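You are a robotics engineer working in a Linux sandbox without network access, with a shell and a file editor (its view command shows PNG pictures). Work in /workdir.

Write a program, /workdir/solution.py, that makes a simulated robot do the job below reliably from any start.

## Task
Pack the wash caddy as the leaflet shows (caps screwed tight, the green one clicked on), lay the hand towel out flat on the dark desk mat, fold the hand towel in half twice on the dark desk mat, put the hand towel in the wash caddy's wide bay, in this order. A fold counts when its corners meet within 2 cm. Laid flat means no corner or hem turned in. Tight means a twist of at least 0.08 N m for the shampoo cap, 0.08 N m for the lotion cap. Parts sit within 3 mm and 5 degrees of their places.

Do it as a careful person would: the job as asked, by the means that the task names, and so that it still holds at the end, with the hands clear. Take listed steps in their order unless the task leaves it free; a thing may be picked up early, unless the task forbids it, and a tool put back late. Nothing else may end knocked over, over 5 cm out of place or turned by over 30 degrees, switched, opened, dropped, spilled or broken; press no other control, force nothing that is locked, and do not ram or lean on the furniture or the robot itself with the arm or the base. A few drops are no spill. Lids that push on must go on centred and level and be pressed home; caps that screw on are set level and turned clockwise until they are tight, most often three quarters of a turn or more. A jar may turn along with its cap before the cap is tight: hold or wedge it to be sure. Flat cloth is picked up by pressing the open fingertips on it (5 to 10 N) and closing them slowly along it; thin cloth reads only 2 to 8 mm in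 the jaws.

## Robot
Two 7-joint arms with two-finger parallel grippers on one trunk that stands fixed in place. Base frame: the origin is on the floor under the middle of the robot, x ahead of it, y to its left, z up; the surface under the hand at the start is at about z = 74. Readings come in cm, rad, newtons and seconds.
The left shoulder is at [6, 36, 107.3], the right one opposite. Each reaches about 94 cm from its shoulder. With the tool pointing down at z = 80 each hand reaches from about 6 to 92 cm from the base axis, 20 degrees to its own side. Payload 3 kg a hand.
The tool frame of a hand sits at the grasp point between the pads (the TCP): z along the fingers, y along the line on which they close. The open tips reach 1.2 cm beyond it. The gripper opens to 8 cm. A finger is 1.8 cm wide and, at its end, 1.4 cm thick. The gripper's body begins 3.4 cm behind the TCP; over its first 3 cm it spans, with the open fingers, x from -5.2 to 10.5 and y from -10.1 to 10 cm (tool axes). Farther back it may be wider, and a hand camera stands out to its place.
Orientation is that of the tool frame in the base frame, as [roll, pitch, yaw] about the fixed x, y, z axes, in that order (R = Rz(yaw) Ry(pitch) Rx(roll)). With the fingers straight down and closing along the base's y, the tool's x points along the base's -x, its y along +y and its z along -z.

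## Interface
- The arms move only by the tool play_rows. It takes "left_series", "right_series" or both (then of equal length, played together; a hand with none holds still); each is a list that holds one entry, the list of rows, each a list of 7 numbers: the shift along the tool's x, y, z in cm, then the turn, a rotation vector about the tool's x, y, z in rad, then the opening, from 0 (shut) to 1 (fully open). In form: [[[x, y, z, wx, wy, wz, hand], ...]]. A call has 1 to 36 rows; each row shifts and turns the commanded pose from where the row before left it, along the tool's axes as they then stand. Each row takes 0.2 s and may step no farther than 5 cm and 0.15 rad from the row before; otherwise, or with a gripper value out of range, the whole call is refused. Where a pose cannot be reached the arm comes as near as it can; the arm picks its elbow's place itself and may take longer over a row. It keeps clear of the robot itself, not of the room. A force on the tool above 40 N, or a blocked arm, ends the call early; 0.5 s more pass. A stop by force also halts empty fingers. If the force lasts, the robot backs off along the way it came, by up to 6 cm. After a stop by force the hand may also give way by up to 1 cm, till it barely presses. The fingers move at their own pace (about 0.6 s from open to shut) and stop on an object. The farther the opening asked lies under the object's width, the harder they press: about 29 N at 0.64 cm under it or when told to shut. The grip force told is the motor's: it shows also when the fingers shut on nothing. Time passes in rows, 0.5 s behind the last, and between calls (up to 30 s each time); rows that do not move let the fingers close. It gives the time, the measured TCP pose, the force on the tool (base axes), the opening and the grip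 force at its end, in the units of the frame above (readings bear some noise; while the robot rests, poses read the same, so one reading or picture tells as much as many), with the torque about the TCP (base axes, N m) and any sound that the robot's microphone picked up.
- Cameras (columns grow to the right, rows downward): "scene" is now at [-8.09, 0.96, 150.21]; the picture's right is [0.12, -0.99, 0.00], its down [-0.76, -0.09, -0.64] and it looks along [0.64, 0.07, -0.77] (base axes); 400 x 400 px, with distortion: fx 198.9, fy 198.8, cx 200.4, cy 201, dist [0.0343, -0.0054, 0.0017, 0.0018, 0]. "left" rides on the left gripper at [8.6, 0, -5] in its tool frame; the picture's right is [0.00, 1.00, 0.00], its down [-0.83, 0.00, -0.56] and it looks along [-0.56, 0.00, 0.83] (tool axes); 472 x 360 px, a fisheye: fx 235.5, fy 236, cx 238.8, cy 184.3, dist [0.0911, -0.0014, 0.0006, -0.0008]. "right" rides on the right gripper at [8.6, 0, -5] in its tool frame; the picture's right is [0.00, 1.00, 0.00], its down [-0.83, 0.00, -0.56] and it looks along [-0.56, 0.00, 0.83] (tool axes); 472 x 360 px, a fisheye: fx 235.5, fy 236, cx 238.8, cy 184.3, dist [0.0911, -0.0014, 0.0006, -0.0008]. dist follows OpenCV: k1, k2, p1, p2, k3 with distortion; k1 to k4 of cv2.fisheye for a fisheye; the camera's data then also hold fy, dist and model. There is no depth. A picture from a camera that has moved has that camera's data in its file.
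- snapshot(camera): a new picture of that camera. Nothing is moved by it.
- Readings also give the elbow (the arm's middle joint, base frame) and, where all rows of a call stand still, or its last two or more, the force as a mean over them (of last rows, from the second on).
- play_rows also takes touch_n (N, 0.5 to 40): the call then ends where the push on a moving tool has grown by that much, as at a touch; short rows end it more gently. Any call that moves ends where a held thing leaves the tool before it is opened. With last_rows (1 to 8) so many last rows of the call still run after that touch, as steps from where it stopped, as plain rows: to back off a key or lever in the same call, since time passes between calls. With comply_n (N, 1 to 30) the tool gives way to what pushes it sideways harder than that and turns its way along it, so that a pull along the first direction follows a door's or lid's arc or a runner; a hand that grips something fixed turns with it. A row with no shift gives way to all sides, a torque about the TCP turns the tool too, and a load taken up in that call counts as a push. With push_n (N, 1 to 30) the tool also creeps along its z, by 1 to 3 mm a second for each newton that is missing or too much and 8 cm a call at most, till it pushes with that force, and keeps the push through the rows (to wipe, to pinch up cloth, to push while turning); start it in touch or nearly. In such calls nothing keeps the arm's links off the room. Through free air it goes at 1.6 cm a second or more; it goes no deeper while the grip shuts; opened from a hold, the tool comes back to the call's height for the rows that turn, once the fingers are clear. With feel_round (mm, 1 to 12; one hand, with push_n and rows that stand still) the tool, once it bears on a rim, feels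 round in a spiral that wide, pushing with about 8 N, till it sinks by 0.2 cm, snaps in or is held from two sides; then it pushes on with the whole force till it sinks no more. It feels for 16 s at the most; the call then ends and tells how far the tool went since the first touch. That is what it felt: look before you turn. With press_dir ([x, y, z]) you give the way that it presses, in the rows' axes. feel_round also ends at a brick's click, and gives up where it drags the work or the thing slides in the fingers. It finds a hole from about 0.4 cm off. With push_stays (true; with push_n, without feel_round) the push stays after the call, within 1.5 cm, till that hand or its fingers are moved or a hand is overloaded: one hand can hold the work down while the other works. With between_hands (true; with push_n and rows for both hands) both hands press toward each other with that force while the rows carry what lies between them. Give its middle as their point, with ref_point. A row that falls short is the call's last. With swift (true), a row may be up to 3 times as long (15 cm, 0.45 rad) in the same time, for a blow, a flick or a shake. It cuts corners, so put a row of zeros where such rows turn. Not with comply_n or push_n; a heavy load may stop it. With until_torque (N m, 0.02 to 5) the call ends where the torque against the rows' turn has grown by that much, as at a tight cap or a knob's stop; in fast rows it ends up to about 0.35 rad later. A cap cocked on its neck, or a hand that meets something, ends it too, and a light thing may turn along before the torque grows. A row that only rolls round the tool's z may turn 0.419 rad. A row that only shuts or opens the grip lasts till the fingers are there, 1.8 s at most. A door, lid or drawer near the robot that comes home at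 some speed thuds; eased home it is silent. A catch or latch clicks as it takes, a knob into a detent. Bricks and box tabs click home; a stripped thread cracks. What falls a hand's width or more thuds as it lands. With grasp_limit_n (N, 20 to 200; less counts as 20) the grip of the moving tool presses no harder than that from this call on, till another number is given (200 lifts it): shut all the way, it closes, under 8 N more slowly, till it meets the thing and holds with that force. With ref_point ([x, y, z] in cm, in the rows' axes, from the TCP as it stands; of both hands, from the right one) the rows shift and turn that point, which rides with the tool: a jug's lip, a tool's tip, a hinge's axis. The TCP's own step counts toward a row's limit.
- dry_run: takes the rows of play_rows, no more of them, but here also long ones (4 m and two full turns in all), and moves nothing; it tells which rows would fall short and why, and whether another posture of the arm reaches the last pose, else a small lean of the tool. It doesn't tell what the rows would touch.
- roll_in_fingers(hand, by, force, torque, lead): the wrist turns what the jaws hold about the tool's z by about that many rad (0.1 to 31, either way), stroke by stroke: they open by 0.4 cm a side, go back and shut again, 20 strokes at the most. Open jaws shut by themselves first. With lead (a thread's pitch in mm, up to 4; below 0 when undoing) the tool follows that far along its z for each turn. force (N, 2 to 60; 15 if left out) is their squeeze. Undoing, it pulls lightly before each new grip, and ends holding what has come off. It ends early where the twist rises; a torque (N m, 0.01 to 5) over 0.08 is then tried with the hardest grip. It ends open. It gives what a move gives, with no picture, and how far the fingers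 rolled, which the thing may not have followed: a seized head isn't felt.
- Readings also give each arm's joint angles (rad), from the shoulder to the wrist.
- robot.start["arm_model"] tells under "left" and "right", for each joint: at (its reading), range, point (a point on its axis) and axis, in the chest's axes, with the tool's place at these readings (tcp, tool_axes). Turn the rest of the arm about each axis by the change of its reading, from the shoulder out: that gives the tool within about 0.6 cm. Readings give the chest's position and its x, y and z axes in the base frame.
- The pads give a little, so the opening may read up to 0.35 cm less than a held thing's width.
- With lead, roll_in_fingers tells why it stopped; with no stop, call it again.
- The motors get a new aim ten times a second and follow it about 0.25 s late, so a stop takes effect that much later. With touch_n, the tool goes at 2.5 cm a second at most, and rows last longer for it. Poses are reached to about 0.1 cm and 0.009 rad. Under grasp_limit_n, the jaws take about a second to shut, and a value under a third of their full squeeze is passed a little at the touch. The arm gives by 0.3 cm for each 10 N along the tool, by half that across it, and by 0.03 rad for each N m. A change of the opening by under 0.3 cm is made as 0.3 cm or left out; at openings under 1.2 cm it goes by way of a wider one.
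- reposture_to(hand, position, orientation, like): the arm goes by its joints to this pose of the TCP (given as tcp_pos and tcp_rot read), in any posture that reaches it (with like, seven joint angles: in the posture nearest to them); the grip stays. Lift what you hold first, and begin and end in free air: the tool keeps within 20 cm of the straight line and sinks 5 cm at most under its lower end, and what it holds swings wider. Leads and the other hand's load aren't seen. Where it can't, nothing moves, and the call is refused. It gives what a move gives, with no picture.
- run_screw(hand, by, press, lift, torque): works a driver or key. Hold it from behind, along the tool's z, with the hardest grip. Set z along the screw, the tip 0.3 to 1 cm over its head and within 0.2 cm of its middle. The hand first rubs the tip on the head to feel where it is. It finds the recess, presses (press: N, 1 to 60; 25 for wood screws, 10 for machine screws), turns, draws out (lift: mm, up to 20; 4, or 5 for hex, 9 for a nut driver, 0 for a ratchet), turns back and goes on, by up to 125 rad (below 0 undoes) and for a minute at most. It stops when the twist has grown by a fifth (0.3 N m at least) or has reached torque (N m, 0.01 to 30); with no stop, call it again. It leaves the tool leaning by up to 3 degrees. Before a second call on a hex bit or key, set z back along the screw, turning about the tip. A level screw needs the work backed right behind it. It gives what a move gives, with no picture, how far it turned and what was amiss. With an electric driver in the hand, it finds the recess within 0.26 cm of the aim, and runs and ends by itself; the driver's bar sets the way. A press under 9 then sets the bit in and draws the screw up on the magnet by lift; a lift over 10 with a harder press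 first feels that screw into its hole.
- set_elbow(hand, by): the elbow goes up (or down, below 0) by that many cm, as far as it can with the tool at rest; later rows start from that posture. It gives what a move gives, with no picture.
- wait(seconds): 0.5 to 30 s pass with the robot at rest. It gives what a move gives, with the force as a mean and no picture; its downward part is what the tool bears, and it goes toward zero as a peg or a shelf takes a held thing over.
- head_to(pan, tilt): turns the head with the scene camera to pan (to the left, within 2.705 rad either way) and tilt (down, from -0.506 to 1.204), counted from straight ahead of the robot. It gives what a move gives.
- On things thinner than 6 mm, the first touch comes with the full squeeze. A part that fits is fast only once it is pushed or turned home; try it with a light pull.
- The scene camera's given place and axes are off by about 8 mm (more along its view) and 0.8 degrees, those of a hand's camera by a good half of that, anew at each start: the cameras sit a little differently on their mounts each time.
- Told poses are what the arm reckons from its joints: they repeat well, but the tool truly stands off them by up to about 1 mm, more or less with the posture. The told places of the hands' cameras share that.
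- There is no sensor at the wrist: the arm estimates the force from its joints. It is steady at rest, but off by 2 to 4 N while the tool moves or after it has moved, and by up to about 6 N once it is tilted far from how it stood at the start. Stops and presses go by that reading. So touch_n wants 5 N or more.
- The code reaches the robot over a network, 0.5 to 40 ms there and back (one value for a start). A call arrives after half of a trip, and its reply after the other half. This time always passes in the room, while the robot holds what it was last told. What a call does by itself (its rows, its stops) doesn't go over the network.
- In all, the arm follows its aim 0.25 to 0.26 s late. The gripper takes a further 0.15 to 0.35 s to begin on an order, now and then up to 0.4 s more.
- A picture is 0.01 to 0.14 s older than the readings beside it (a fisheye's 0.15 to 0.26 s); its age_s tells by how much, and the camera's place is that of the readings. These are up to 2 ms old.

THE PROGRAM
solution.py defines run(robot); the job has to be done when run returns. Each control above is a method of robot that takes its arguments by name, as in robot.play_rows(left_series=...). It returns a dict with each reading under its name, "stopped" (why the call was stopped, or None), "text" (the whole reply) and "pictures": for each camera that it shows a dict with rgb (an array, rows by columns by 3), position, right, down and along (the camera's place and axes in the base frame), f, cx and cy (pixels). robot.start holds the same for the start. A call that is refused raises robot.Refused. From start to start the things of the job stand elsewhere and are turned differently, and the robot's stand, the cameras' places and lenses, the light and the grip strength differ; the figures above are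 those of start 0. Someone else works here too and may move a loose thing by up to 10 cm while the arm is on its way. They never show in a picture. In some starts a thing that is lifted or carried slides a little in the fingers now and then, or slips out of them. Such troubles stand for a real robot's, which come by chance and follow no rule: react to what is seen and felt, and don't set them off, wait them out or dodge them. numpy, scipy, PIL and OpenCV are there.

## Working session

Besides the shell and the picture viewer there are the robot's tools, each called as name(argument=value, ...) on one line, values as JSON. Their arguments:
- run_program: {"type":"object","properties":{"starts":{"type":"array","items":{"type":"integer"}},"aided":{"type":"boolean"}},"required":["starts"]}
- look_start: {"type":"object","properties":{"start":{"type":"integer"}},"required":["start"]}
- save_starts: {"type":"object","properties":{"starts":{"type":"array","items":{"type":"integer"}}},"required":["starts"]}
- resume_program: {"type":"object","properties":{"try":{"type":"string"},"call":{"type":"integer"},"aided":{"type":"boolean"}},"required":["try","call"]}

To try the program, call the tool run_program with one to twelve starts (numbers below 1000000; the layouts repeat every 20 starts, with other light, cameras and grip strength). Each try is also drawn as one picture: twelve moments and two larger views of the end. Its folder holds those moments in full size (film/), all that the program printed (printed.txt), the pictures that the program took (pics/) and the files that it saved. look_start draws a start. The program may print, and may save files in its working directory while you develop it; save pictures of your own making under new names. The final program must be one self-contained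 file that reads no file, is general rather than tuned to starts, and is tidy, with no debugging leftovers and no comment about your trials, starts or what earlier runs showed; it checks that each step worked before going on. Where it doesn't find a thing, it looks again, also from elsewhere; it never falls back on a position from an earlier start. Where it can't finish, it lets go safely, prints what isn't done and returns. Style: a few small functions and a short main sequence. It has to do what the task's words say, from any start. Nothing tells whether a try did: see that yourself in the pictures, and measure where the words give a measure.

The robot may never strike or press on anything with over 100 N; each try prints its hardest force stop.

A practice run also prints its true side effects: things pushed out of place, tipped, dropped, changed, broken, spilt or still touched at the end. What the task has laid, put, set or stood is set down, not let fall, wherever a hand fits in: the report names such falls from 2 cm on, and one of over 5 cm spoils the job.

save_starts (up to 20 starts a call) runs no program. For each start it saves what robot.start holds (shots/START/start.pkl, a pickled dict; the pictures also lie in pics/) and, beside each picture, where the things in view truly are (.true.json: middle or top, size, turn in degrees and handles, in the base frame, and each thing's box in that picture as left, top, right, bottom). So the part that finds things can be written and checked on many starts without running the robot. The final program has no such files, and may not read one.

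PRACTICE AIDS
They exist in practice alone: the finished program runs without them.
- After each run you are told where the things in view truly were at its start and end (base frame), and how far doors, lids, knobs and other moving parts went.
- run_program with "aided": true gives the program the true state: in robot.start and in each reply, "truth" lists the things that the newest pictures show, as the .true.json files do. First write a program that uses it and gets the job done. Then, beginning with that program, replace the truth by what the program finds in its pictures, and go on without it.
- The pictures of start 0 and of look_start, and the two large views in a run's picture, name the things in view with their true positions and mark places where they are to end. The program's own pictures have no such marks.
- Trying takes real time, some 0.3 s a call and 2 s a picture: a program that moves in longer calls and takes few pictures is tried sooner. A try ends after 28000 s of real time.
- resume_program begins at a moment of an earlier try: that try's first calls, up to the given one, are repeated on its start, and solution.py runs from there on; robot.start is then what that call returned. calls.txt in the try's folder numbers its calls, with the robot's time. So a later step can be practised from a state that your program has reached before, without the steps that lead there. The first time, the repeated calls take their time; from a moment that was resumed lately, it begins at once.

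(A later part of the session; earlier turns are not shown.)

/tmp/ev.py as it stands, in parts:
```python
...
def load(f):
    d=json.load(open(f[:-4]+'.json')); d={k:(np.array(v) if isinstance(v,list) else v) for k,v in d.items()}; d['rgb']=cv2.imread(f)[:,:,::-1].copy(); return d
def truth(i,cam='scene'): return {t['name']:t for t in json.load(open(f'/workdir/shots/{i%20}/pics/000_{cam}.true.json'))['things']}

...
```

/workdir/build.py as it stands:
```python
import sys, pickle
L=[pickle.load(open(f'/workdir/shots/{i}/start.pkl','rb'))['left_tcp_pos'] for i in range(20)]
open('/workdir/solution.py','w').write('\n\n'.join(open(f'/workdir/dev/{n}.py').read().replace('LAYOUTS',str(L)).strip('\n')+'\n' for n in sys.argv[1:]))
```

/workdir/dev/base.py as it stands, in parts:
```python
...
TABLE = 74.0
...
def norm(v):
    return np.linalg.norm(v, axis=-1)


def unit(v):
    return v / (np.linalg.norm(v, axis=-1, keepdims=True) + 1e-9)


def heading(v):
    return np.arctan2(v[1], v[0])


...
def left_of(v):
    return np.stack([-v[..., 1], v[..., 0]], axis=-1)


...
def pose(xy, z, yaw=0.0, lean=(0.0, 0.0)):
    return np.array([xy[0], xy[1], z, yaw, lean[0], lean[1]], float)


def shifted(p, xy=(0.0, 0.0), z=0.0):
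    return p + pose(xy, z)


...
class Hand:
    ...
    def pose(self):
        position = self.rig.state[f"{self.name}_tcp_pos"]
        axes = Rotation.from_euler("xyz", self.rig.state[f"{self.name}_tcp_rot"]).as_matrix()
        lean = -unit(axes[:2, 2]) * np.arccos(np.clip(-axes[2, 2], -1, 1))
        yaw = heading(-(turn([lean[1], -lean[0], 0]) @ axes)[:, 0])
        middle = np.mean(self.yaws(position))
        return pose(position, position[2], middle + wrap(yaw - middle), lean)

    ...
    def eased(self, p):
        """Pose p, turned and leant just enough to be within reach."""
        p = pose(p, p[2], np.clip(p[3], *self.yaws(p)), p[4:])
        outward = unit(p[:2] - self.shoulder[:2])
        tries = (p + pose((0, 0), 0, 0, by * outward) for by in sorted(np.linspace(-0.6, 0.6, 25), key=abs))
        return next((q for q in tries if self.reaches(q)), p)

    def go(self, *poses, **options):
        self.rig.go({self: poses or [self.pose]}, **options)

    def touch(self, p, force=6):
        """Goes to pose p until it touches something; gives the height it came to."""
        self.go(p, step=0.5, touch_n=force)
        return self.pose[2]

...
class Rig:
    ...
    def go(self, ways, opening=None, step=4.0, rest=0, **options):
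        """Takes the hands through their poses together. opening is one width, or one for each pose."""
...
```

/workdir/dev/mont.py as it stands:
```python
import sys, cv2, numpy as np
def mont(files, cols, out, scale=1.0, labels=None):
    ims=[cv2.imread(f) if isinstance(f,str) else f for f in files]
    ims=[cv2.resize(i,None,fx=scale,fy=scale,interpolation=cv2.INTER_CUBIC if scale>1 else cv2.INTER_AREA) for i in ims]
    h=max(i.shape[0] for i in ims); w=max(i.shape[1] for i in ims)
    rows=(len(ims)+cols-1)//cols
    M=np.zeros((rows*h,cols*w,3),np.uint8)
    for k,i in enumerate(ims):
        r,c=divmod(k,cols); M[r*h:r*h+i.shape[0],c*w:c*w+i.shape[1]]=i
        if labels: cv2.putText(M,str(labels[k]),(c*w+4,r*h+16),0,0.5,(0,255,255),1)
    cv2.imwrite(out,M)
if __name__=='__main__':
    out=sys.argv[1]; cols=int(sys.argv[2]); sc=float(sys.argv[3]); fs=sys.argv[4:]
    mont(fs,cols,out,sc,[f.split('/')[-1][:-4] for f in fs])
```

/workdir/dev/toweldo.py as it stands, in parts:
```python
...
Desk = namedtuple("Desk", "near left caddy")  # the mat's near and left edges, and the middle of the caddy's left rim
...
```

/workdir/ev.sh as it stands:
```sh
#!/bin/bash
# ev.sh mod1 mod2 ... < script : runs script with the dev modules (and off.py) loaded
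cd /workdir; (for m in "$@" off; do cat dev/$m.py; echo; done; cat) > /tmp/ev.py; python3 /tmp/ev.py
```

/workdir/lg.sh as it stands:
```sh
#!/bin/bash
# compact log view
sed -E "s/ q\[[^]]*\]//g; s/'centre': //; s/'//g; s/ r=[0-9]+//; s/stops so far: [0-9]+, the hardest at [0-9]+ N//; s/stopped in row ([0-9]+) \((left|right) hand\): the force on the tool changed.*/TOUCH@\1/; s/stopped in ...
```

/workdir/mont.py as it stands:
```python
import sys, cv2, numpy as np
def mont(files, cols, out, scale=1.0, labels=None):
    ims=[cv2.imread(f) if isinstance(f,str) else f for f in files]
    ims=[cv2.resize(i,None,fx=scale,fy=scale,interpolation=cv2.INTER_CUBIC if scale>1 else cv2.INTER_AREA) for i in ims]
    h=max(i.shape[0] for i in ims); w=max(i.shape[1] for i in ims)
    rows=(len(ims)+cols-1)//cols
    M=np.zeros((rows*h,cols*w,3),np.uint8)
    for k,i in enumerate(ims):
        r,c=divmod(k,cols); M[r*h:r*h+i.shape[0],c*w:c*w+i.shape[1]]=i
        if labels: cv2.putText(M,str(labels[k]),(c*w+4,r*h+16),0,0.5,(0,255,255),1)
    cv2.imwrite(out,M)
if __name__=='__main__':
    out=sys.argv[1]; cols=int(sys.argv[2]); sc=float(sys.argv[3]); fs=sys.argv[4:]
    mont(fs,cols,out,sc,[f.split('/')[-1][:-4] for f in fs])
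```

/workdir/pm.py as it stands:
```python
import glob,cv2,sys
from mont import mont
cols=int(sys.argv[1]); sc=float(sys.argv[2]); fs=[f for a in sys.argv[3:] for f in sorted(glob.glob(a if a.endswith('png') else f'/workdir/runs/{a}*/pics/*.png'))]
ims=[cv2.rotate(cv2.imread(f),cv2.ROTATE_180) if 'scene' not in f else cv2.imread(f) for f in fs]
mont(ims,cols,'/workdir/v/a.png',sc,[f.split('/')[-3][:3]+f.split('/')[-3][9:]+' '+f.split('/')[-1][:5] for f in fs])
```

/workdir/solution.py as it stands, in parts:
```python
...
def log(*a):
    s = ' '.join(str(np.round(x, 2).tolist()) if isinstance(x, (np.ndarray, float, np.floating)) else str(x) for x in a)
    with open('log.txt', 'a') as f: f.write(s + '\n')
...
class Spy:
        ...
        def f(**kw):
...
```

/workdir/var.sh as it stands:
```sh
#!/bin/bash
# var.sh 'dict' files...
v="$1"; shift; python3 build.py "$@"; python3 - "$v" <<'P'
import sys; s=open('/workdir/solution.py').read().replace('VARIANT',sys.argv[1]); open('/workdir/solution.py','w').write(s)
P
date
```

```bash
cd /workdir; grep -v snap runs/020*/log.txt | ./lg.sh | cut -c1-200; python3 pm.py 5 0.6 020
```

```text
VAR {o: 8,o2: 8,f: 10,f2: 8,d: 3,lat: 4,k1: 1,k2: 1,drag: 8}
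 #1 t=225.8 r:p[48.47,-44.43,96.01] F[-1.7,1.6,1.3] g3.97 
 #2 t=228.2 l:p[62.17,8.44,79.53] F[-1.9,-1.6,-0.2] g7.97 
S 79.53 7.97 D [3.62,-6.43,-5.13] CBA [[0.1,-0.8,0.9],[0.2,0.2,1.5],[-0.5,0.9,2.8]] M 1.8
 #4 t=230.3 {touch_n: 5} l:p[62.16,8.47,76.96] F[-2.8,-0.2,2.2] g7.97 TOUCH@8
 #5 t=231.9 {push_n: 10} l:p[62.21,8.43,76.62] F[-2.6,-0.3,9.6] g7.94 
 #6 t=236.0 {push_n: 10} l:p[62.19,5.34,76.73] F[-3.9,4.0,10.5] g1.95 
G 76.73 1.95 D [3.63,-3.93,-2.33] CBA [[0.1,-0.7,0.9],[0.1,0.3,1.4],[-1.4,1.3,2.2]] M 2.5
 #8 t=239.0 l:p[62.23,9.19,93.14] F[-1.8,-1.5,-1.5] g1.83 
H 93.14 1.83 D [4.02,-1.47,-6.04] CBA [[0.3,-1.1,0.6],[-0.2,-1.7,2.6],[-1.9,-1.7,4.4]] M 2.48
 #11 t=242.9 l:p[49.85,-25.39,93.82] F[-0.9,-0.2,-1.2] g1.74 
 #13 t=246.5 l:p[41.82,-25.43,79.3] F[-0.5,-2.0,1.1] g1.74 
L 79.3 1.74 D [3.87,-0.52,-4.4] CBA [[-0.1,-4.0,0.6],[-0.2,-3.2,1.9],[-1.6,-2.4,3.4]] M 4.0
 #15 t=248.1 {touch_n: 8} l:p[41.85,-25.48,78.4] F[-2.0,-0.9,2.1] g1.77 TOUCH@5
 #16 t=250.0 {push_n: 8} l:p[41.85,-25.51,78.07] F[-4.0,0.0,6.2] g1.77 
D 78.07 1.77 D [3.49,-0.95,-3.27] CBA [[0.1,-4.0,0.7],[0.1,-2.9,1.3],[-1.1,-1.9,2.5]] M 4.0
 #19 t=253.4 {push_n: 8} l:p[44.81,-25.6,77.39] F[-5.6,-1.2,8.4] g7.94 
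O 77.39 7.94 D [3.1,0.59,-2.49] CBA [[0.2,-7.7,0.2],[0.3,-6.7,1.0],[0.1,-5.5,1.7]] M 7.7
 #21 t=255.7 l:p[45.03,-25.5,88.88] F[-2.4,-1.2,-1.7] g8.0 
E 88.88 8.0 D [3.3,0.47,-13.98] CBA [[0.4,-7.0,0.2],[0.6,-5.9,0.8],[0.4,-4.8,1.5]] M 7.01
```

View /workdir/v/a.png

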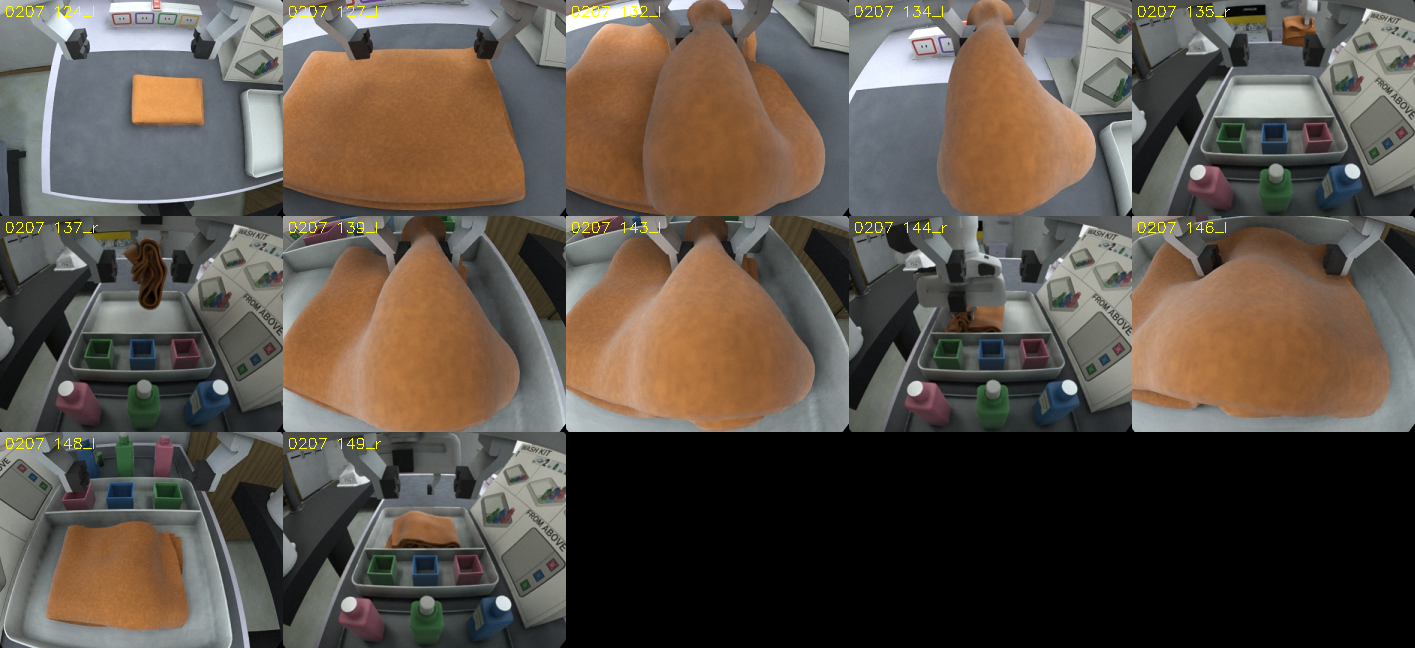

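```bash
cd /workdir; cat > dev/x1.py <<'E'
P = {}
def cs(rig, tag, way):
    rig.robot.snapshot(camera='left')
    C = np.array(rig.robot.truth['hand towel']['own_corners']); R = np.array([[*-left_of(way), 0], [*way, 0], [0, 0, 1]])
    log(tag, rig.left.pose[2], rig.left.gap, 'D', R @ (C[3] - rig.left.pose[:3]), 'CBA', ((C[2::-1] - C[3]) @ R.T).round(1).tolist(), 'M', max(norm(a[:2]-b[:2]) for a in C for b in C))
def run(robot):
    rig = Rig(Spy(robot)); v = VARIANT; h = rig.left
    log('VAR', v)
    desk = Desk(30.8, 48.05, np.array([48.5, -12.5])); bay = desk.caddy - [0, 9.9]
    way = unit(np.array([0.03, 1.0])); side = -left_of(way)
    a = np.array([66.8, 22.0]) - side * v['lat'] - way * (v['d'] + v['o'] / 2); yaw = heading(side)
    rig.right.go(rig.right.eased(pose(bay + [0, -22], TABLE + 22, 1.57, (0, -0.3))))
    h.go(h.eased(pose(a, TABLE + 12, yaw)), pose(a, TABLE + 5.5, yaw), opening=v['o'])
    cs(rig, 'S', way)
    h.touch(pose(a, TABLE + 1, yaw), 5)
    push = dict(push_n=v['f'])
    h.go(rest=4, **push)
    p = h.pose; sh = np.minimum(np.arange(0.07, 1.3, 0.07), 1); o = v['o']
    h.go(*[shifted(p, way * v['k1'] * min(s * o, o - 1.6) / 2) for s in sh], opening=o * (1 - sh), **push)
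    cs(rig, 'G', way)
    p = h.pose; z0 = p[2]
    h.go(shifted(p, -way * 2, 6), shifted(p, -way * 6, 13), shifted(p, -way * 7, 21), step=2, rest=2)
    cs(rig, 'H', way)
    way = np.array([1.0, 0]); side = -left_of(way); yaw = heading(side)
    b = bay + side * (7 - v['lat']) + way * (v['end'] - v['d'] - 0.8 - (1 - v['k2']) * (o - 1.6) / 2)
    h.go(h.eased(pose(b - way * v['drag'], z0 + 21, yaw)), step=2.5, rest=2); rig.robot.snapshot(camera='right')
    for s, z in ((1, 14), (0.6, 9), (0.25, 5), (0, 2.5)):
        h.go(h.eased(pose(b - way * v['drag'] * s, z0 + z, yaw)), step=1.3)
        cs(rig, 'L', way); rig.robot.snapshot(camera='right')
    h.touch(h.eased(pose(b, z0, yaw)), 8); h.go(rest=6, push_n=v['f2'])
    cs(rig, 'D', way)
    p = h.pose; w = np.r_[np.linspace(h.gap, v['o2'], 12), v['o2'], v['o2']]
    h.go(*[shifted(p, -way * v['k2'] * (x - w[0]) / 2) for x in w], opening=w, push_n=v['f2'])
    h.go(shifted(h.pose, z=5), shifted(h.pose, z=12), step=2, rest=2)
    cs(rig, 'E', way); rig.robot.snapshot(camera='right')
E
./var.sh "dict(o=8,o2=8,f=10,f2=8,d=2.5,lat=7,k1=-1,k2=-1,drag=12,end=11.5)" base dbg kitsee kitdo towelsee toweldo x1
```

```text
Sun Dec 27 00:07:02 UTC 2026
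```

resume_program(try="018_start7", call=95, aided=true)

```text
start 7: the program ran to its end; ended at 259 s after 30 calls; force stops 0; side effects: none; picture: runs/021_start7/film.png
truly, at the start (base frame, cm): shampoo bottle middle [40.0, -47.8, 79.4], turned -90.0 degrees; lotion bottle middle [57.0, -47.8, 79.4], turned -90.0 degrees; mist bottle middle [48.5, -47.8, 80.2], turned -90.0 degrees; shampoo cap middle [48.5, -54.5, 75.4], turned -90.0 degrees; lotion cap middle [40.0, -54.5, 75.4], turned -90.0 degrees; mist cap middle [57.0, -54.5, 76.2], turned -90.0 degrees; hand towel middle [49.9, 11.5, 76.6], its own corners [[42.3, 21.1, 74.3], [54.6, 18.6, 74.3], [64.5, 7.6, 74.6], [48.3, 18.6, 76.8]], 23% lying open; dark desk mat top [53.5, -11.0, 74.0], turned -90.0 degrees; wash caddy's wide bay top [48.5, -22.4, 74.6], turned -90.0 degrees; wash caddy middle [48.5, -27.0, 76.3], turned -90.0 degrees; socket bar switch middle [88.9, 14.8, 82.1], turned to -6.0 degrees (shut -6.0, open 6.0); bottle tray middle [48.5, -51.0, 74.6], turned -90.0 degrees; wash caddy leaflet middle [75.5, -28.0, 87.3], turned -90.0 degrees
truly, at the end (base frame, cm): shampoo bottle middle [40.0, -47.8, 79.4], turned -90.0 degrees; lotion bottle middle [57.0, -47.8, 79.4], turned -90.0 degrees; mist bottle middle [48.5, -47.8, 80.2], turned -90.0 degrees; shampoo cap middle [48.5, -54.5, 75.4], turned -90.0 degrees; lotion cap middle [40.0, -54.5, 75.4], turned -90.0 degrees; mist cap middle [57.0, -54.5, 76.2], turned -90.0 degrees; hand towel middle [49.1, -22.0, 75.9], its own corners [[40.9, -28.5, 77.6], [39.2, -28.5, 76.6], [38.2, -28.4, 75.7], [39.0, -27.5, 74.9]], 26% lying open; dark desk mat top [53.5, -11.0, 74.0], turned -90.0 degrees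; wash caddy's wide bay top [48.5, -22.4, 74.6], turned -90.0 degrees; wash caddy middle [48.5, -27.0, 76.3], turned -90.0 degrees; bottle tray middle [48.5, -51.0, 74.6], turned -90.0 degrees; wash caddy leaflet middle [75.5, -28.0, 87.3], turned -90.0 degrees
truly, parts that move: socket bar switch turns from -6 (shut) to 6 (open) degrees: -6 at the start, -6 to -6 on the way, -6 at the end
```

```bash
cd /workdir; grep -v "snap\|^  #" runs/021*/log.txt | ./lg.sh | cut -c1-200; python3 pm.py 6 0.5 021
```

```text
VAR {o: 8,o2: 8,f: 10,f2: 8,d: 2.5,lat: 7,k1: -1,k2: -1,drag: 12,end: 11.5}
S 79.49 7.97 D [6.43,-13.75,-5.09] CBA [[0.1,-0.8,0.9],[0.2,0.2,1.5],[-0.5,0.9,2.8]] M 1.8
G 76.6 1.64 D [6.43,-10.6,-2.2] CBA [[0.1,-0.7,1.0],[-0.0,0.2,1.6],[-0.6,1.3,3.0]] M 2.12
H 97.16 1.61 D [5.6,-0.53,-15.26] CBA [[-0.2,-1.2,1.0],[0.9,-3.8,4.1],[0.5,-4.3,5.8]] M 4.32
L 90.67 1.58 D [4.55,-0.17,-15.77] CBA [[0.3,-1.7,1.1],[1.1,-4.1,3.9],[0.9,-4.6,5.7]] M 4.69
L 85.54 1.58 D [4.95,-4.17,-10.64] CBA [[1.1,-0.7,0.5],[1.1,-1.5,1.0],[1.1,-0.5,1.7]] M 1.86
L 81.61 1.58 D [4.97,-8.53,-6.71] CBA [[1.0,-0.7,0.7],[1.0,-1.3,1.6],[1.0,0.2,2.6]] M 1.64
L 79.05 1.58 D [5.03,-11.18,-4.15] CBA [[1.0,-0.8,0.9],[1.1,0.1,1.7],[1.1,1.7,2.7]] M 2.5
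D 77.51 1.55 D [4.94,-11.37,-2.61] CBA [[1.0,-0.8,0.9],[1.1,0.1,1.7],[1.0,1.9,2.8]] M 2.7
E 88.79 8.0 D [5.13,-14.46,-13.89] CBA [[0.9,-0.8,0.8],[1.0,0.2,1.7],[1.0,1.9,2.7]] M 2.7
```

View /workdir/v/a.png

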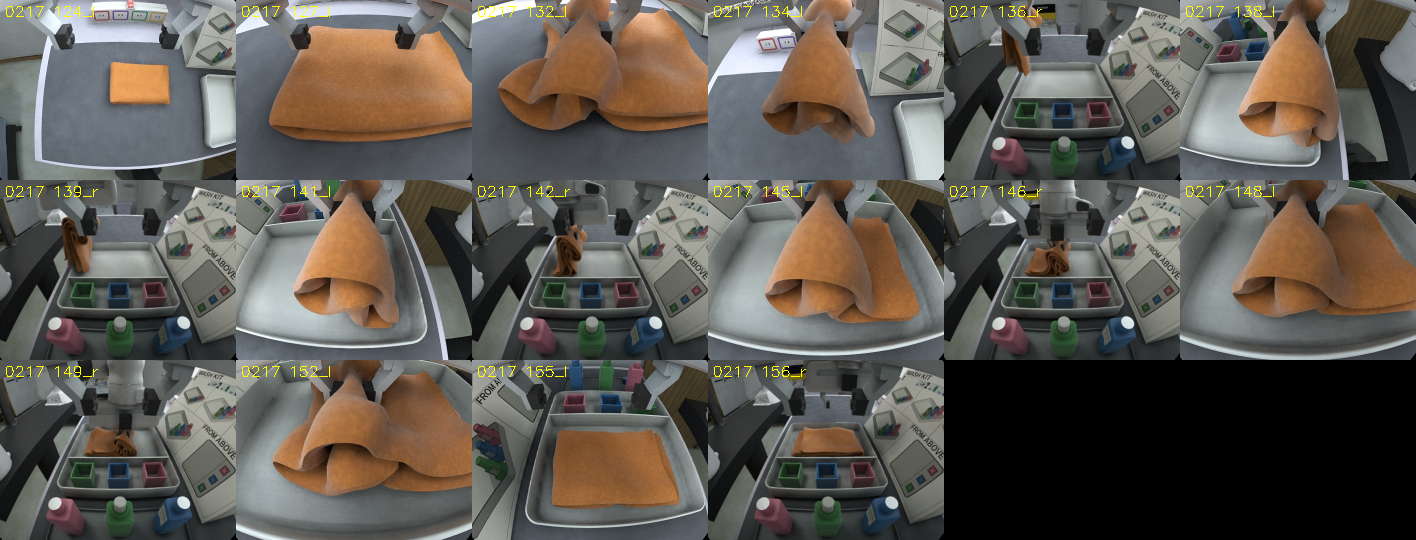

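```bash
cd /workdir
python3 - <<'E'
import glob,cv2,numpy as np
from mont import mont
fs=sorted(glob.glob('runs/018_start0/top*.png'))+sorted(glob.glob('runs/018_start13/top*.png'))
mont([cv2.imread(f) for f in fs],6,'v/a.png',0.85,[f[14:] for f in fs])
E
grep "MOVE\|TAUT\|TROUBLE" runs/018_start{0,13}/log.txt | cut -c1-150
```

```text
runs/018_start0/log.txt:MOVE tip ['tip', 'tip', 'tip', 'tip', 'tip', 'middle']
runs/018_start0/log.txt:MOVE diagonal ['diagonal', 'diagonal', 'tip', 'tip', 'tip', 'tip', 'tip', 'middle']
runs/018_start0/log.txt:TAUT 48.13
runs/018_start0/log.txt:MOVE tip ['diagonal', 'tip', 'tip', 'tip', 'tip', 'middle']
runs/018_start0/log.txt:MOVE diagonal ['diagonal', 'tip', 'tip', 'tip', 'middle']
runs/018_start0/log.txt:TAUT 48.1
runs/018_start0/log.txt:MOVE tip ['tip', 'tip', 'tip', 'tip', 'middle']
runs/018_start0/log.txt:MOVE diagonal ['diagonal', 'tip', 'tip', 'tip', 'tip', 'middle']
runs/018_start0/log.txt:TAUT 48.05
runs/018_start0/log.txt:MOVE tip ['diagonal', 'tip', 'tip', 'tip', 'middle']
runs/018_start0/log.txt:MOVE diagonal ['diagonal', 'diagonal', 'tip', 'tip', 'tip', 'middle']
runs/018_start0/log.txt:TAUT 47.96
runs/018_start13/log.txt:MOVE tip ['tip', 'tip', 'tip', 'tip', 'tip', 'middle']
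runs/018_start13/log.txt:MOVE tip ['tip', 'tip', 'tip', 'tip', 'middle']
runs/018_start13/log.txt:MOVE tip ['tip', 'tip', 'tip', 'tip', 'middle']
runs/018_start13/log.txt:MOVE diagonal ['diagonal', 'tip', 'tip', 'tip', 'middle']
runs/018_start13/log.txt:TAUT 48.06
runs/018_start13/log.txt:MOVE tip ['tip', 'tip', 'tip', 'middle']
runs/018_start13/log.txt:MOVE diagonal ['diagonal', 'tip', 'tip', 'tip', 'middle']
runs/018_start13/log.txt:TAUT 48.08
runs/018_start13/log.txt:MOVE tip ['tip', 'tip', 'tip', 'tip', 'middle']
runs/018_start13/log.txt:MOVE diagonal ['diagonal', 'tip', 'tip', 'tip', 'tip', 'middle']
runs/018_start13/log.txt:TAUT 48.05
```

View /workdir/v/a.png

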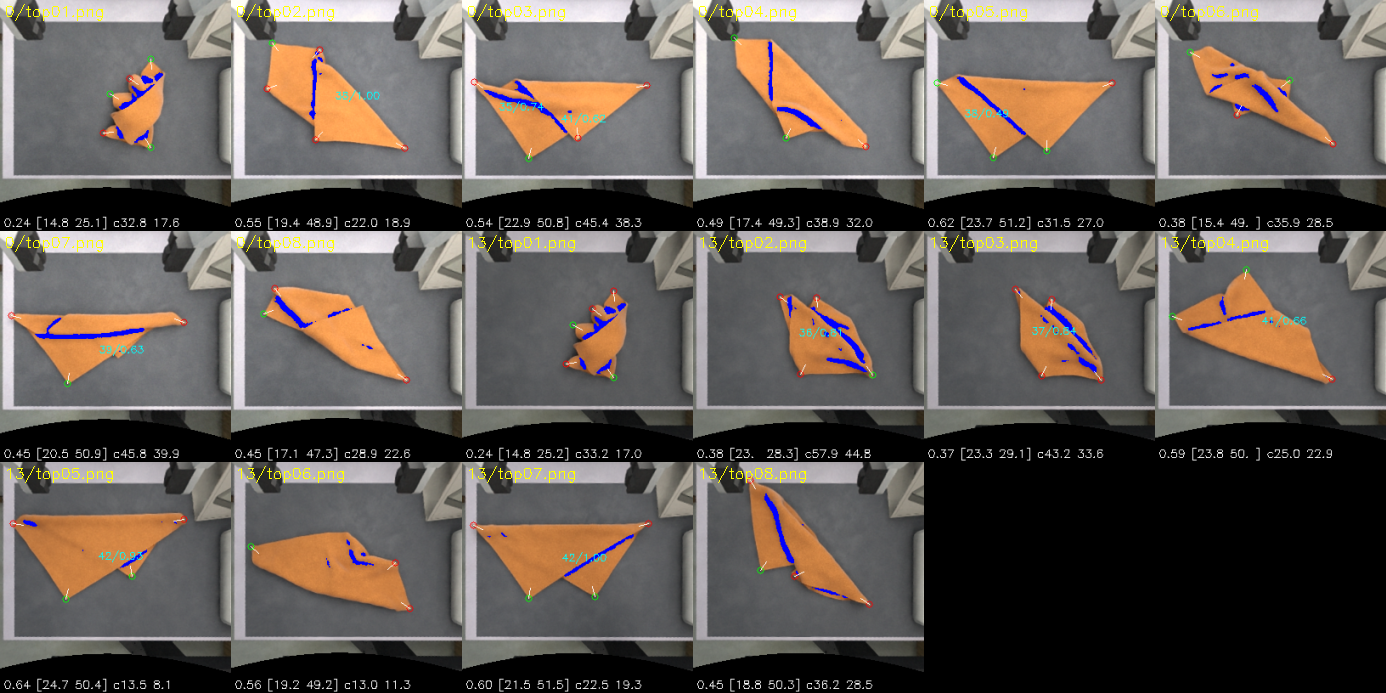

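```bash
cd /workdir; cat dev/off.py; grep "DESK\|TOP" runs/018_start13/log.txt | cut -c1-250; grep "DESK\|TOP [1-5]" runs/018_start0/log.txt | cut -c1-250; grep "TOP [12]" runs/018_start{1,2,3,9}/log.txt | cut -c1-250;  sed -n 14,34p runs/018_start13/log.txt | ./lg.sh | cut -c1-200
```

```text
import json, glob, pickle, sys
sys.path.insert(0,'/workdir')
from mont import mont
def load(f):
    d=json.load(open(f[:-4]+'.json')); d={k:(np.array(v) if isinstance(v,list) else v) for k,v in d.items()}; d['rgb']=cv2.imread(f)[:,:,::-1].copy(); return d
def truth(i,cam='scene'): return {t['name']:t for t in json.load(open(f'/workdir/shots/{i%20}/pics/000_{cam}.true.json'))['things']}
DESK Desk(near=np.float64(25.838462146253768), left=np.float64(57.94623425809014), caddy=array([43.5, -2.5])) [-0.125, -0.263, -0.572, -0.002, 0.001, 0.001, -0.001, -0.002]
TOP 1 0.24 [([34.1, 17.2], 1), ([59.5, 17.2], 0), ([54.3, 23.3], 0), ([49.6, 29.0], 1), ([38.2, 31.2], 0)] [[37.3, 31.1, 74.3], [49.6, 28.6, 74.3], [59.5, 17.6, 74.6], [43.3, 28.6, 76.8]] 0.23
TOP 2 0.38 [([34.9, 8.9], 1), ([57.7, 25.5], 0), ([57.9, 36.2], 0), ([35.2, 30.1], 0)] [[38.0, 25.9, 74.3], [54.3, 28.7, 74.3], [57.6, 36.6, 74.6], [37.7, 28.9, 74.3]] 0.37
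TOP 3 0.37 [([33.5, 9.6], 0), ([57.1, 24.2], 0), ([60.1, 34.8], 0), ([34.7, 27.2], 0)] [[36.2, 26.1, 74.3], [53.0, 28.7, 74.3], [59.9, 35.4, 74.5], [39.4, 26.4, 75.0]] 0.36
TOP 4 0.59 [([33.6, 9.7], 0), ([66.0, 35.0], 1), ([52.1, 56.6], 1)] [[52.1, 56.4, 74.3], [65.5, 35.0, 74.3], [33.9, 9.4, 74.3], [46.8, 24.0, 74.3]] 0.59
TOP 5 0.64 [([43.6, 22.9], 1), ([60.5, 7.6], 0), ([59.2, 57.8], 0), ([37.0, 42.4], 1)] [[58.8, 58.3, 74.4], [36.9, 42.3, 74.3], [59.1, 7.8, 74.8], [43.4, 23.4, 75.3]] 0.63
TOP 6 0.56 [([34.2, 9.2], 0), ([47.7, 13.4], 0), ([52.3, 55.9], 1)] [[34.3, 9.2, 74.4], [44.2, 25.4, 74.4], [52.5, 54.9, 75.5], [55.4, 34.6, 74.3]] 0.55
TOP 7 0.6 [([37.7, 22.7], 1), ([59.2, 6.8], 0), ([58.6, 58.3], 0), ([37.1, 42.1], 1)] [[58.6, 7.8, 76.3], [38.0, 23.0, 75.4], [58.2, 58.1, 75.7], [37.2, 42.2, 74.3]] 0.6
TOP 8 0.45 [([35.3, 10.0], 0), ([71.8, 44.9], 0), ([45.4, 41.9], 1), ([43.6, 31.9], 0)] [[35.6, 11.1, 76.9], [44.7, 33.0, 74.8], [70.6, 45.4, 74.5], [45.4, 41.9, 74.3]] 0.45
DESK Desk(near=np.float64(35.68644027770041), left=np.float64(68.04075492039259), caddy=array([53.5,  7.5])) [-0.29, 0.568, 0.17, -0.003, -0.008, 0.006, 0.002, -0.001]
TOP 1 0.24 [([44.0, 27.4], 1), ([70.0, 27.4], 1), ([64.2, 33.6], 0), ([59.6, 39.5], 1), ([48.2, 41.4], 0)] [[47.3, 41.1, 74.3], [59.6, 38.6, 74.3], [69.5, 27.6, 74.6], [53.3, 38.6, 76.8]] 0.23
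TOP 2 0.55 [([43.7, 20.5], 0), ([72.6, 45.6], 0), ([74.7, 59.7], 1), ([61.0, 61.2], 0), ([46.2, 47.0], 0)] [[74.6, 59.4, 74.6], [63.7, 48.0, 74.3], [44.0, 20.3, 75.0], [46.6, 46.8, 76.2]] 0.54
TOP 3 0.54 [([46.6, 37.5], 0), ([62.2, 17.3], 0), ([63.0, 68.1], 0), ([40.7, 52.1], 1)] [[63.1, 67.4, 75.8], [41.2, 51.8, 75.2], [62.2, 17.3, 75.3], [46.2, 38.3, 74.4]] 0.54
TOP 4 0.49 [([44.1, 20.9], 0), ([76.1, 59.7], 1), ([46.6, 44.3], 1)] [[75.6, 59.2, 74.9], [61.9, 40.2, 74.3], [43.9, 21.1, 74.6], [47.0, 44.1, 75.0]] 0.49
TOP 5 0.62 [([43.0, 35.6], 1), ([62.9, 16.4], 0), ([62.8, 67.9], 1), ([40.8, 51.3], 1)] [[62.6, 67.4, 74.9], [41.2, 51.0, 75.1], [62.7, 16.6, 75.5], [43.2, 35.7, 74.4]] 0.62
runs/018_start1/log.txt:TOP 1 0.24 [([49.2, 12.3], 1), ([75.2, 12.2], 1), ([69.4, 18.5], 0), ([64.8, 23.9], 1), ([53.3, 26.3], 0)] [[52.3, 26.1, 74.3], [64.6, 23.6, 74.3], [74.5, 12.6, 74.6], [58.3, 23.6, 76.8]] 0.23
runs/018_start1/log.txt:TOP 2 0.59 [([50.7, 4.8], 1), ([78.8, 47.0], 1), ([47.4, 14.0], 0)] [[78.6, 46.9, 74.3], [60.9, 33.6, 74.3], [50.5, 4.9, 74.6], [54.4, 21.5, 74.3]] 0.59
runs/018_start2/log.txt:TOP 1 0.24 [([44.1, 22.4], 1), ([70.0, 22.2], 1), ([64.3, 28.5], 0), ([59.7, 34.4], 1), ([48.1, 36.4], 0)] [[47.3, 36.1, 74.3], [59.6, 33.6, 74.3], [69.5, 22.6, 74.6], [53.3, 33.6, 76.8]] 0.23
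runs/018_start2/log.txt:TOP 2 0.57 [([44.7, 14.6], 1), ([75.7, 51.4], 0), ([72.6, 57.4], 1)] [[72.5, 57.4, 74.3], [56.3, 42.5, 74.3], [45.0, 15.0, 74.9], [56.1, 28.5, 74.3]] 0.57
runs/018_start3/log.txt:TOP 1 0.24 [([44.0, 7.1], 1), ([70.0, 7.1], 1), ([64.3, 13.4], 0), ([59.5, 19.2], 1), ([48.1, 21.2], 0)] [[47.3, 21.1, 74.3], [59.6, 18.6, 74.3], [69.5, 7.6, 74.6], [53.3, 18.6, 76.8]] 0.23
runs/018_start3/log.txt:TOP 2 0.57 [([44.9, -0.6], 1), ([75.9, 35.9], 0), ([73.5, 41.5], 1), ([42.3, 7.2], 0)] [[73.6, 41.5, 74.3], [55.6, 29.1, 74.3], [45.1, 0.0, 74.9], [53.5, 14.0, 74.3]] 0.57
runs/018_start9/log.txt:TOP 1 0.25 [([34.1, 22.3], 1), ([60.4, 22.3], 1), ([54.6, 28.6], 0), ([49.7, 34.4], 1), ([38.0, 36.5], 0)] [[37.3, 36.1, 74.3], [49.6, 33.6, 74.3], [59.5, 22.6, 74.6], [43.3, 33.6, 76.8]] 0.23
runs/018_start9/log.txt:TOP 2 0.49 [([34.1, 15.6], 0), ([63.4, 56.6], 1), ([51.3, 55.7], 0), ([38.2, 39.3], 0)] [[62.7, 55.8, 74.7], [56.9, 40.8, 74.3], [34.1, 15.9, 75.1], [38.0, 39.1, 74.3]] 0.48
 #12 t=16.9 r:p[41.98,-36.51,100.0] F[-0.3,0.6,-0.2] g8.0
 #13 t=22.4 l:p[50.75,29.9,106.11] F[-0.4,1.8,1.1] g8.0
 #14 snap left
TOP 1 0.24 [([34.1,17.2],1),([59.5,17.2],0),([54.3,23.3],0),([49.6,29.0],1),([38.2,31.2],0)] [[37.3,31.1,74.3],[49.6,28.6,74.3],[59.5,17.6,74.6],[43.3,28.6,76.8]] 0.23
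FLAT? [24.67,14.82,24.11,14.63] 0.24 [np.True_,np.False_,np.False_,np.True_,np.False_] 35.8
MOVE tip [tip,tip,tip,tip,tip,middle]
 #15 t=25.2 l:p[36.22,18.67,80.37] F[1.4,0.7,-0.6] g4.0
 #16 t=27.9 {touch_n: 5} l:p[36.37,18.55,75.99] F[0.3,0.1,2.4] g4.0 TOUCH@10
 #17 t=29.0 {push_n: 7,press_dir: [-0.2,-0.0,0.98]} l:p[36.36,18.54,75.89] F[-0.7,1.7,5.7] g4.0
 #18 t=32.9 {push_n: 7,press_dir: [-0.2,-0.0,0.98]} l:p[36.38,18.56,75.88] F[-1.5,-0.3,8.5] g0.45
 #19 t=34.0 l:p[36.33,18.6,77.06] F[0.2,1.1,-0.6] g0.45
PINCH [0.45]
 #20 t=41.7 l:p[37.85,14.66,80.08] F[0.7,2.6,1.0] g0.45
 #21 t=42.6 l:p[35.8,11.37,76.21] F[1.7,2.3,0.3] g0.45
 #22 t=44.1 l:p[35.8,11.45,76.09] F[0.5,1.1,0.3] g4.05
 #23 t=45.2 l:p[35.77,11.39,81.09] F[0.3,0.8,0.5] g4.05
 #24 t=48.1 l:p[50.75,29.94,106.04] F[0.1,0.6,-0.8] g8.0
 #25 snap left
TOP 2 0.38 [([34.9,8.9],1),([57.7,25.5],0),([57.9,36.2],0),([35.2,30.1],0)] [[38.0,25.9,74.3],[54.3,28.7,74.3],[57.6,36.6,74.6],[37.7,28.9,74.3]] 0.37
FLAT? [27.85,22.74,28.12,22.75] 0.38 [np.True_,np.False_,np.False_,np.False_] 59.08
MOVE tip [tip,tip,tip,tip,middle]
```

```bash
cd /workdir; ./ev.sh base <<'E'
for i in range(20):
    T=truth(i); c=np.array(T['wash caddy']['centre']); l=T['wash caddy leaflet']
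    print(i,c[:2],(np.array(l['centre'])-c).round(1)[:2],l.get('size'),l.get('turn'))
print(T['wash caddy leaflet'])
E
grep -h "leaflet" runs/018_start{4,6,13}/printed.txt | head
```

```text
0 [53.5 -7. ] [27.7  3. ] [42.0, 19.3, 26.5] None
1 [ 58.5 -22. ] [28.2  1.7] [42.0, 19.3, 26.5] None
2 [ 53.5 -12. ] [28.8  0.5] [42.0, 19.3, 26.5] None
3 [ 53.5 -27. ] [29.4  0.6] [42.0, 19.3, 26.5] None
4 [ 48.5 -17. ] [29.7  3.3] [42.0, 19.3, 26.5] None
5 [ 53.5 -12. ] [28.   2.1] [42.0, 19.3, 26.5] None
6 [ 43.5 -27. ] [28.   1.6] [42.0, 19.3, 26.5] None
7 [ 48.5 -27. ] [27. -1.] [42.0, 19.3, 26.5] None
8 [ 53.5 -17. ] [26.8  1. ] [42.0, 19.3, 26.5] None
9 [ 43.5 -12. ] [27. -1.] [42.0, 19.3, 26.5] None
10 [ 53.5 -17. ] [29.4  3.4] [42.0, 19.3, 26.5] None
11 [ 48.5 -17. ] [29.2  2.7] [42.0, 19.3, 26.5] None
12 [ 48.5 -17. ] [29.4  2.3] [42.0, 19.3, 26.5] None
13 [ 43.5 -17. ] [28.3  1.9] [42.0, 19.3, 26.5] None
14 [ 48.5 -17. ] [29.4  1.7] [42.0, 19.3, 26.5] None
15 [ 48.5 -17. ] [29.   0.3] [42.0, 19.3, 26.5] None
16 [ 48.5 -17. ] [27.7 -0.6] [42.0, 19.3, 26.5] None
17 [ 53.5 -17. ] [26.8  2.4] [42.0, 19.3, 26.5] None
18 [ 53.5 -22. ] [29.6  2.3] [42.0, 19.3, 26.5] None
19 [ 58.5 -27. ] [28.5  2.8] [42.0, 19.3, 26.5] None
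{'name': 'wash caddy leaflet', 'centre': [87.0, -24.2, 87.3], 'size': [42.0, 19.3, 26.5], 'yaw': -83.0, 'tilt': 0, 'foot_top_z': [74.0, 100.5], 'box': [173, 97, 251, 166]}
```

```bash
cd /workdir; tail -32 runs/018_start6/log.txt | grep -v "^TOP\|^G\|snap" | sed -E "s/ r=[0-9]+//; s/ F\[[^]]*\]//g; s/, /,/g; s/'press_dir[^}]*//" | cut -c1-230; echo; tail -14 runs/018_start8/log.txt | grep -v "^TOP\|snap" | sed -E "s/ r=[0-9]+//; s/ F\[[^]]*\]//g; s/, /,/g" | cut -c1-260; python3 -c "
import pickle;s=pickle.load(open('shots/0/start.pkl','rb'));print(s['arm_model']['left']['range'],s['arm_model']['right']['range'])"; grep -c reposture runs/018*/log.txt
```

```text
  #68 t=171.3  {'touch_n': 5} l:p[39.15,43.76,75.69] g4.99 q[2.3,-0.4,-2.5,2.8,0.5,-0.0,-2.4] stopped in row 12 (left hand): the force on the tool changed by as much as was asked; the commanded pose now lies on the row's line,as f
  #69 t=172.5  {'push_n': 7,} l:p[39.18,43.76,75.64] g5.02 q[2.3,-0.4,-2.5,2.8,0.5,0.0,-2.4]
  #70 t=173.6  {'push_n': 7,} l:p[39.7,43.74,75.61] g2.78 q[2.3,-0.4,-2.5,2.8,0.5,-0.0,-2.4] stops so far: 1,the hardest at 40 N stopped in row 4 (left hand): the force on the tool passed its limit at 40 N (the readings are from a
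SNAG stopped in row 4 (left hand): the force on the tool passed its limit at 40 N (the readings are from after the stop); the commanded pose is now the measured one
  #71 t=175.9  {'push_n': 7,} l:p[41.7,43.69,75.58] g0.26 q[2.3,-0.4,-2.5,2.8,0.5,-0.0,-2.4] stops so far: 1,the hardest at 40 N
  #72 t=177.1   l:p[41.64,43.69,76.92] g0.26 q[2.2,-0.4,-2.5,2.8,0.5,0.0,-2.4] r:p[40.43,4.84,76.97] g0.41 q[0.6,0.5,0.2,2.3,-0.7,0.3,-0.1] stops so far: 1,the hardest at 40 N
PINCH [0.41,0.26]
  #75 t=182.0   l:p[62.34,43.13,77.12] g0.26 q[2.3,-0.7,-2.5,2.1,-0.4,0.5,-1.5] r:p[60.75,3.56,77.09] g0.38 q[0.3,0.9,0.3,1.7,-0.4,0.7,-0.7] stops so far: 1,the hardest at 40 N
REL1 [[60.75,3.56,77.09,1.54,-0.01,-0.0],[62.34,43.13,77.12,-1.6,0.0,0.2]] [[64.8,44.8,74.3],[62.4,43.3,78.0],[60.6,2.5,76.0],[64.4,3.6,74.3]]
  #78 t=183.6   l:p[62.34,43.12,77.11] g3.97 q[2.3,-0.7,-2.5,2.1,-0.4,0.5,-1.5] r:p[60.73,3.48,77.09] g4.0 q[0.3,0.9,0.3,1.7,-0.4,0.7,-0.7] stops so far: 1,the hardest at 40 N
  #79 t=186.3   l:p[69.41,42.74,80.93] g3.97 q[2.3,-0.9,-2.4,1.8,-0.5,0.8,-1.5] r:p[67.67,3.32,80.87] g4.0 q[0.3,0.9,0.4,1.4,-0.4,0.9,-0.8] stops so far: 1,the hardest at 40 N
  #80 t=192.2   r:p[42.12,-46.48,99.96] g4.0 q[-0.4,-0.4,0.1,2.7,0.1,0.9,-0.3] stops so far: 1,the hardest at 40 N
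  #81 t=195.9   l:p[50.49,20.01,105.92] g7.97 q[2.4,-0.0,-2.1,2.1,0.1,1.4,0.3] stops so far: 1,the hardest at 40 N
  #83 t=200.1 reposture_to {'position': [50.49,20.01,105.92],'orientation': [3.14,-0.37,-3.14],'like': [0.3,0.0,0.0,2.05,0.0,1.44,0.27]} l:p[50.52,20.02,105.97] g7.97 q[2.4,-0.0,-2.1,2.1,0.1,1.4,0.3] stops so far: 1,the hardest at
FOLDED? [14.43,43.16] 0.52 0.0
  #84 t=203.4   l:p[61.37,43.25,80.29] g5.97 q[2.3,-0.6,-2.5,2.1,-0.4,0.6,0.1] stops so far: 1,the hardest at 40 N
  #85 t=206.1  {'touch_n': 5} l:p[61.5,43.33,75.78] g5.97 q[2.3,-0.8,-2.5,2.1,-0.6,0.5,0.2] stops so far: 1,the hardest at 40 N stopped in row 11 (left hand): the force on the tool changed by as much as was asked; the commanded po
  #86 t=207.2  {'push_n': 7,} l:p[61.51,43.32,75.74] g5.94 q[2.3,-0.8,-2.5,2.1,-0.6,0.5,0.2] stops so far: 1,the hardest at 40 N
  #87 t=210.3  {'push_n': 7,} l:p[61.42,40.23,75.88] g0.9 q[2.3,-0.8,-2.4,2.1,-0.6,0.5,0.2] stops so far: 1,the hardest at 40 N
  #88 t=211.4   l:p[61.36,40.27,76.84] g0.78 q[2.3,-0.8,-2.4,2.1,-0.6,0.5,0.2] stops so far: 1,the hardest at 40 N
PINCH [0.78]
  #90 t=216.4   l:p[59.93,14.39,85.87] g0.72 q[2.9,-1.7,-1.5,1.6,-2.1,2.6,1.1] left hand out of reach,approached as far as the arm can: row 22 (row 22: joint 1,2 at its end (1 is at the shoulder); short by 0.3 cm and 0.0 rad) stop

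PINCH [0.25,0.29]
G1 [[43.41,11.39,77.43,1.53,-0.11,-0.0],[45.18,50.11,76.9,-1.62,-0.1,0.2]] [[68.9,51.5,74.3],[45.1,49.7,77.1],[43.5,10.2,76.3],[67.4,10.9,75.3]]
  #72 t=178.8   l:p[65.83,50.11,77.01] g0.29 q[0.3,0.8,-0.6,1.8,0.9,0.9,-2.5] r:p[65.43,10.8,77.05] g0.25 q[0.4,1.1,0.4,1.2,-0.4,0.9,-0.7]
REL1 [[65.43,10.8,77.05,1.52,-0.0,0.0],[65.83,50.11,77.01,-1.62,0.0,0.21]] [[69.5,51.5,74.3],[65.8,49.7,77.2],[65.4,9.6,76.0],[67.8,11.0,75.2]]
  #75 t=180.6   l:p[65.83,50.11,77.0] g4.0 q[0.3,0.9,-0.7,1.8,1.0,0.9,-2.5] r:p[65.43,10.8,77.05] g3.96 q[0.4,1.1,0.4,1.2,-0.4,0.9,-0.7]
  #76 t=183.3   l:p[73.05,50.16,80.98] g4.0 q[0.3,0.9,-0.7,1.5,0.9,1.1,-2.3] r:p[72.48,10.79,80.94] g3.96 q[0.4,1.2,0.4,0.9,-0.4,0.9,-0.8]
  #77 t=188.7   r:p[50.34,-36.35,99.95] g3.96 q[-0.1,-0.2,0.1,2.5,0.0,0.8,-0.0]
  #78 t=192.4   l:p[60.59,29.82,105.93] g7.99 q[1.1,0.6,-1.3,1.7,0.5,1.7,-0.3]
GIVE UP reposture_to was refused: it found no way there; nothing moved
[[-2.86234, 2.86234], [-1.72788, 1.72788], [-2.86234, 2.86234], [0.10472, 3.03687], [-2.86234, 2.86234], [-0.57596, 3.12414], [-3.64774, 2.07694]] [[-2.86234, 2.86234], [-1.72788, 1.72788], [-2.86234, 2.86234], [0.10472, 3.03687], [-2.86234, 2.86234], [-0.57596, 3.12414], [-3.64774, 2.07694]]
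runs/018_start0/log.txt:1
runs/018_start1/log.txt:0
runs/018_start13/log.txt:2
runs/018_start18/log.txt:2
runs/018_start19/log.txt:0
runs/018_start2/log.txt:1
runs/018_start3/log.txt:1
runs/018_start4/log.txt:1
runs/018_start6/log.txt:2
runs/018_start7/log.txt:1
runs/018_start8/log.txt:1
runs/018_start9/log.txt:2
```

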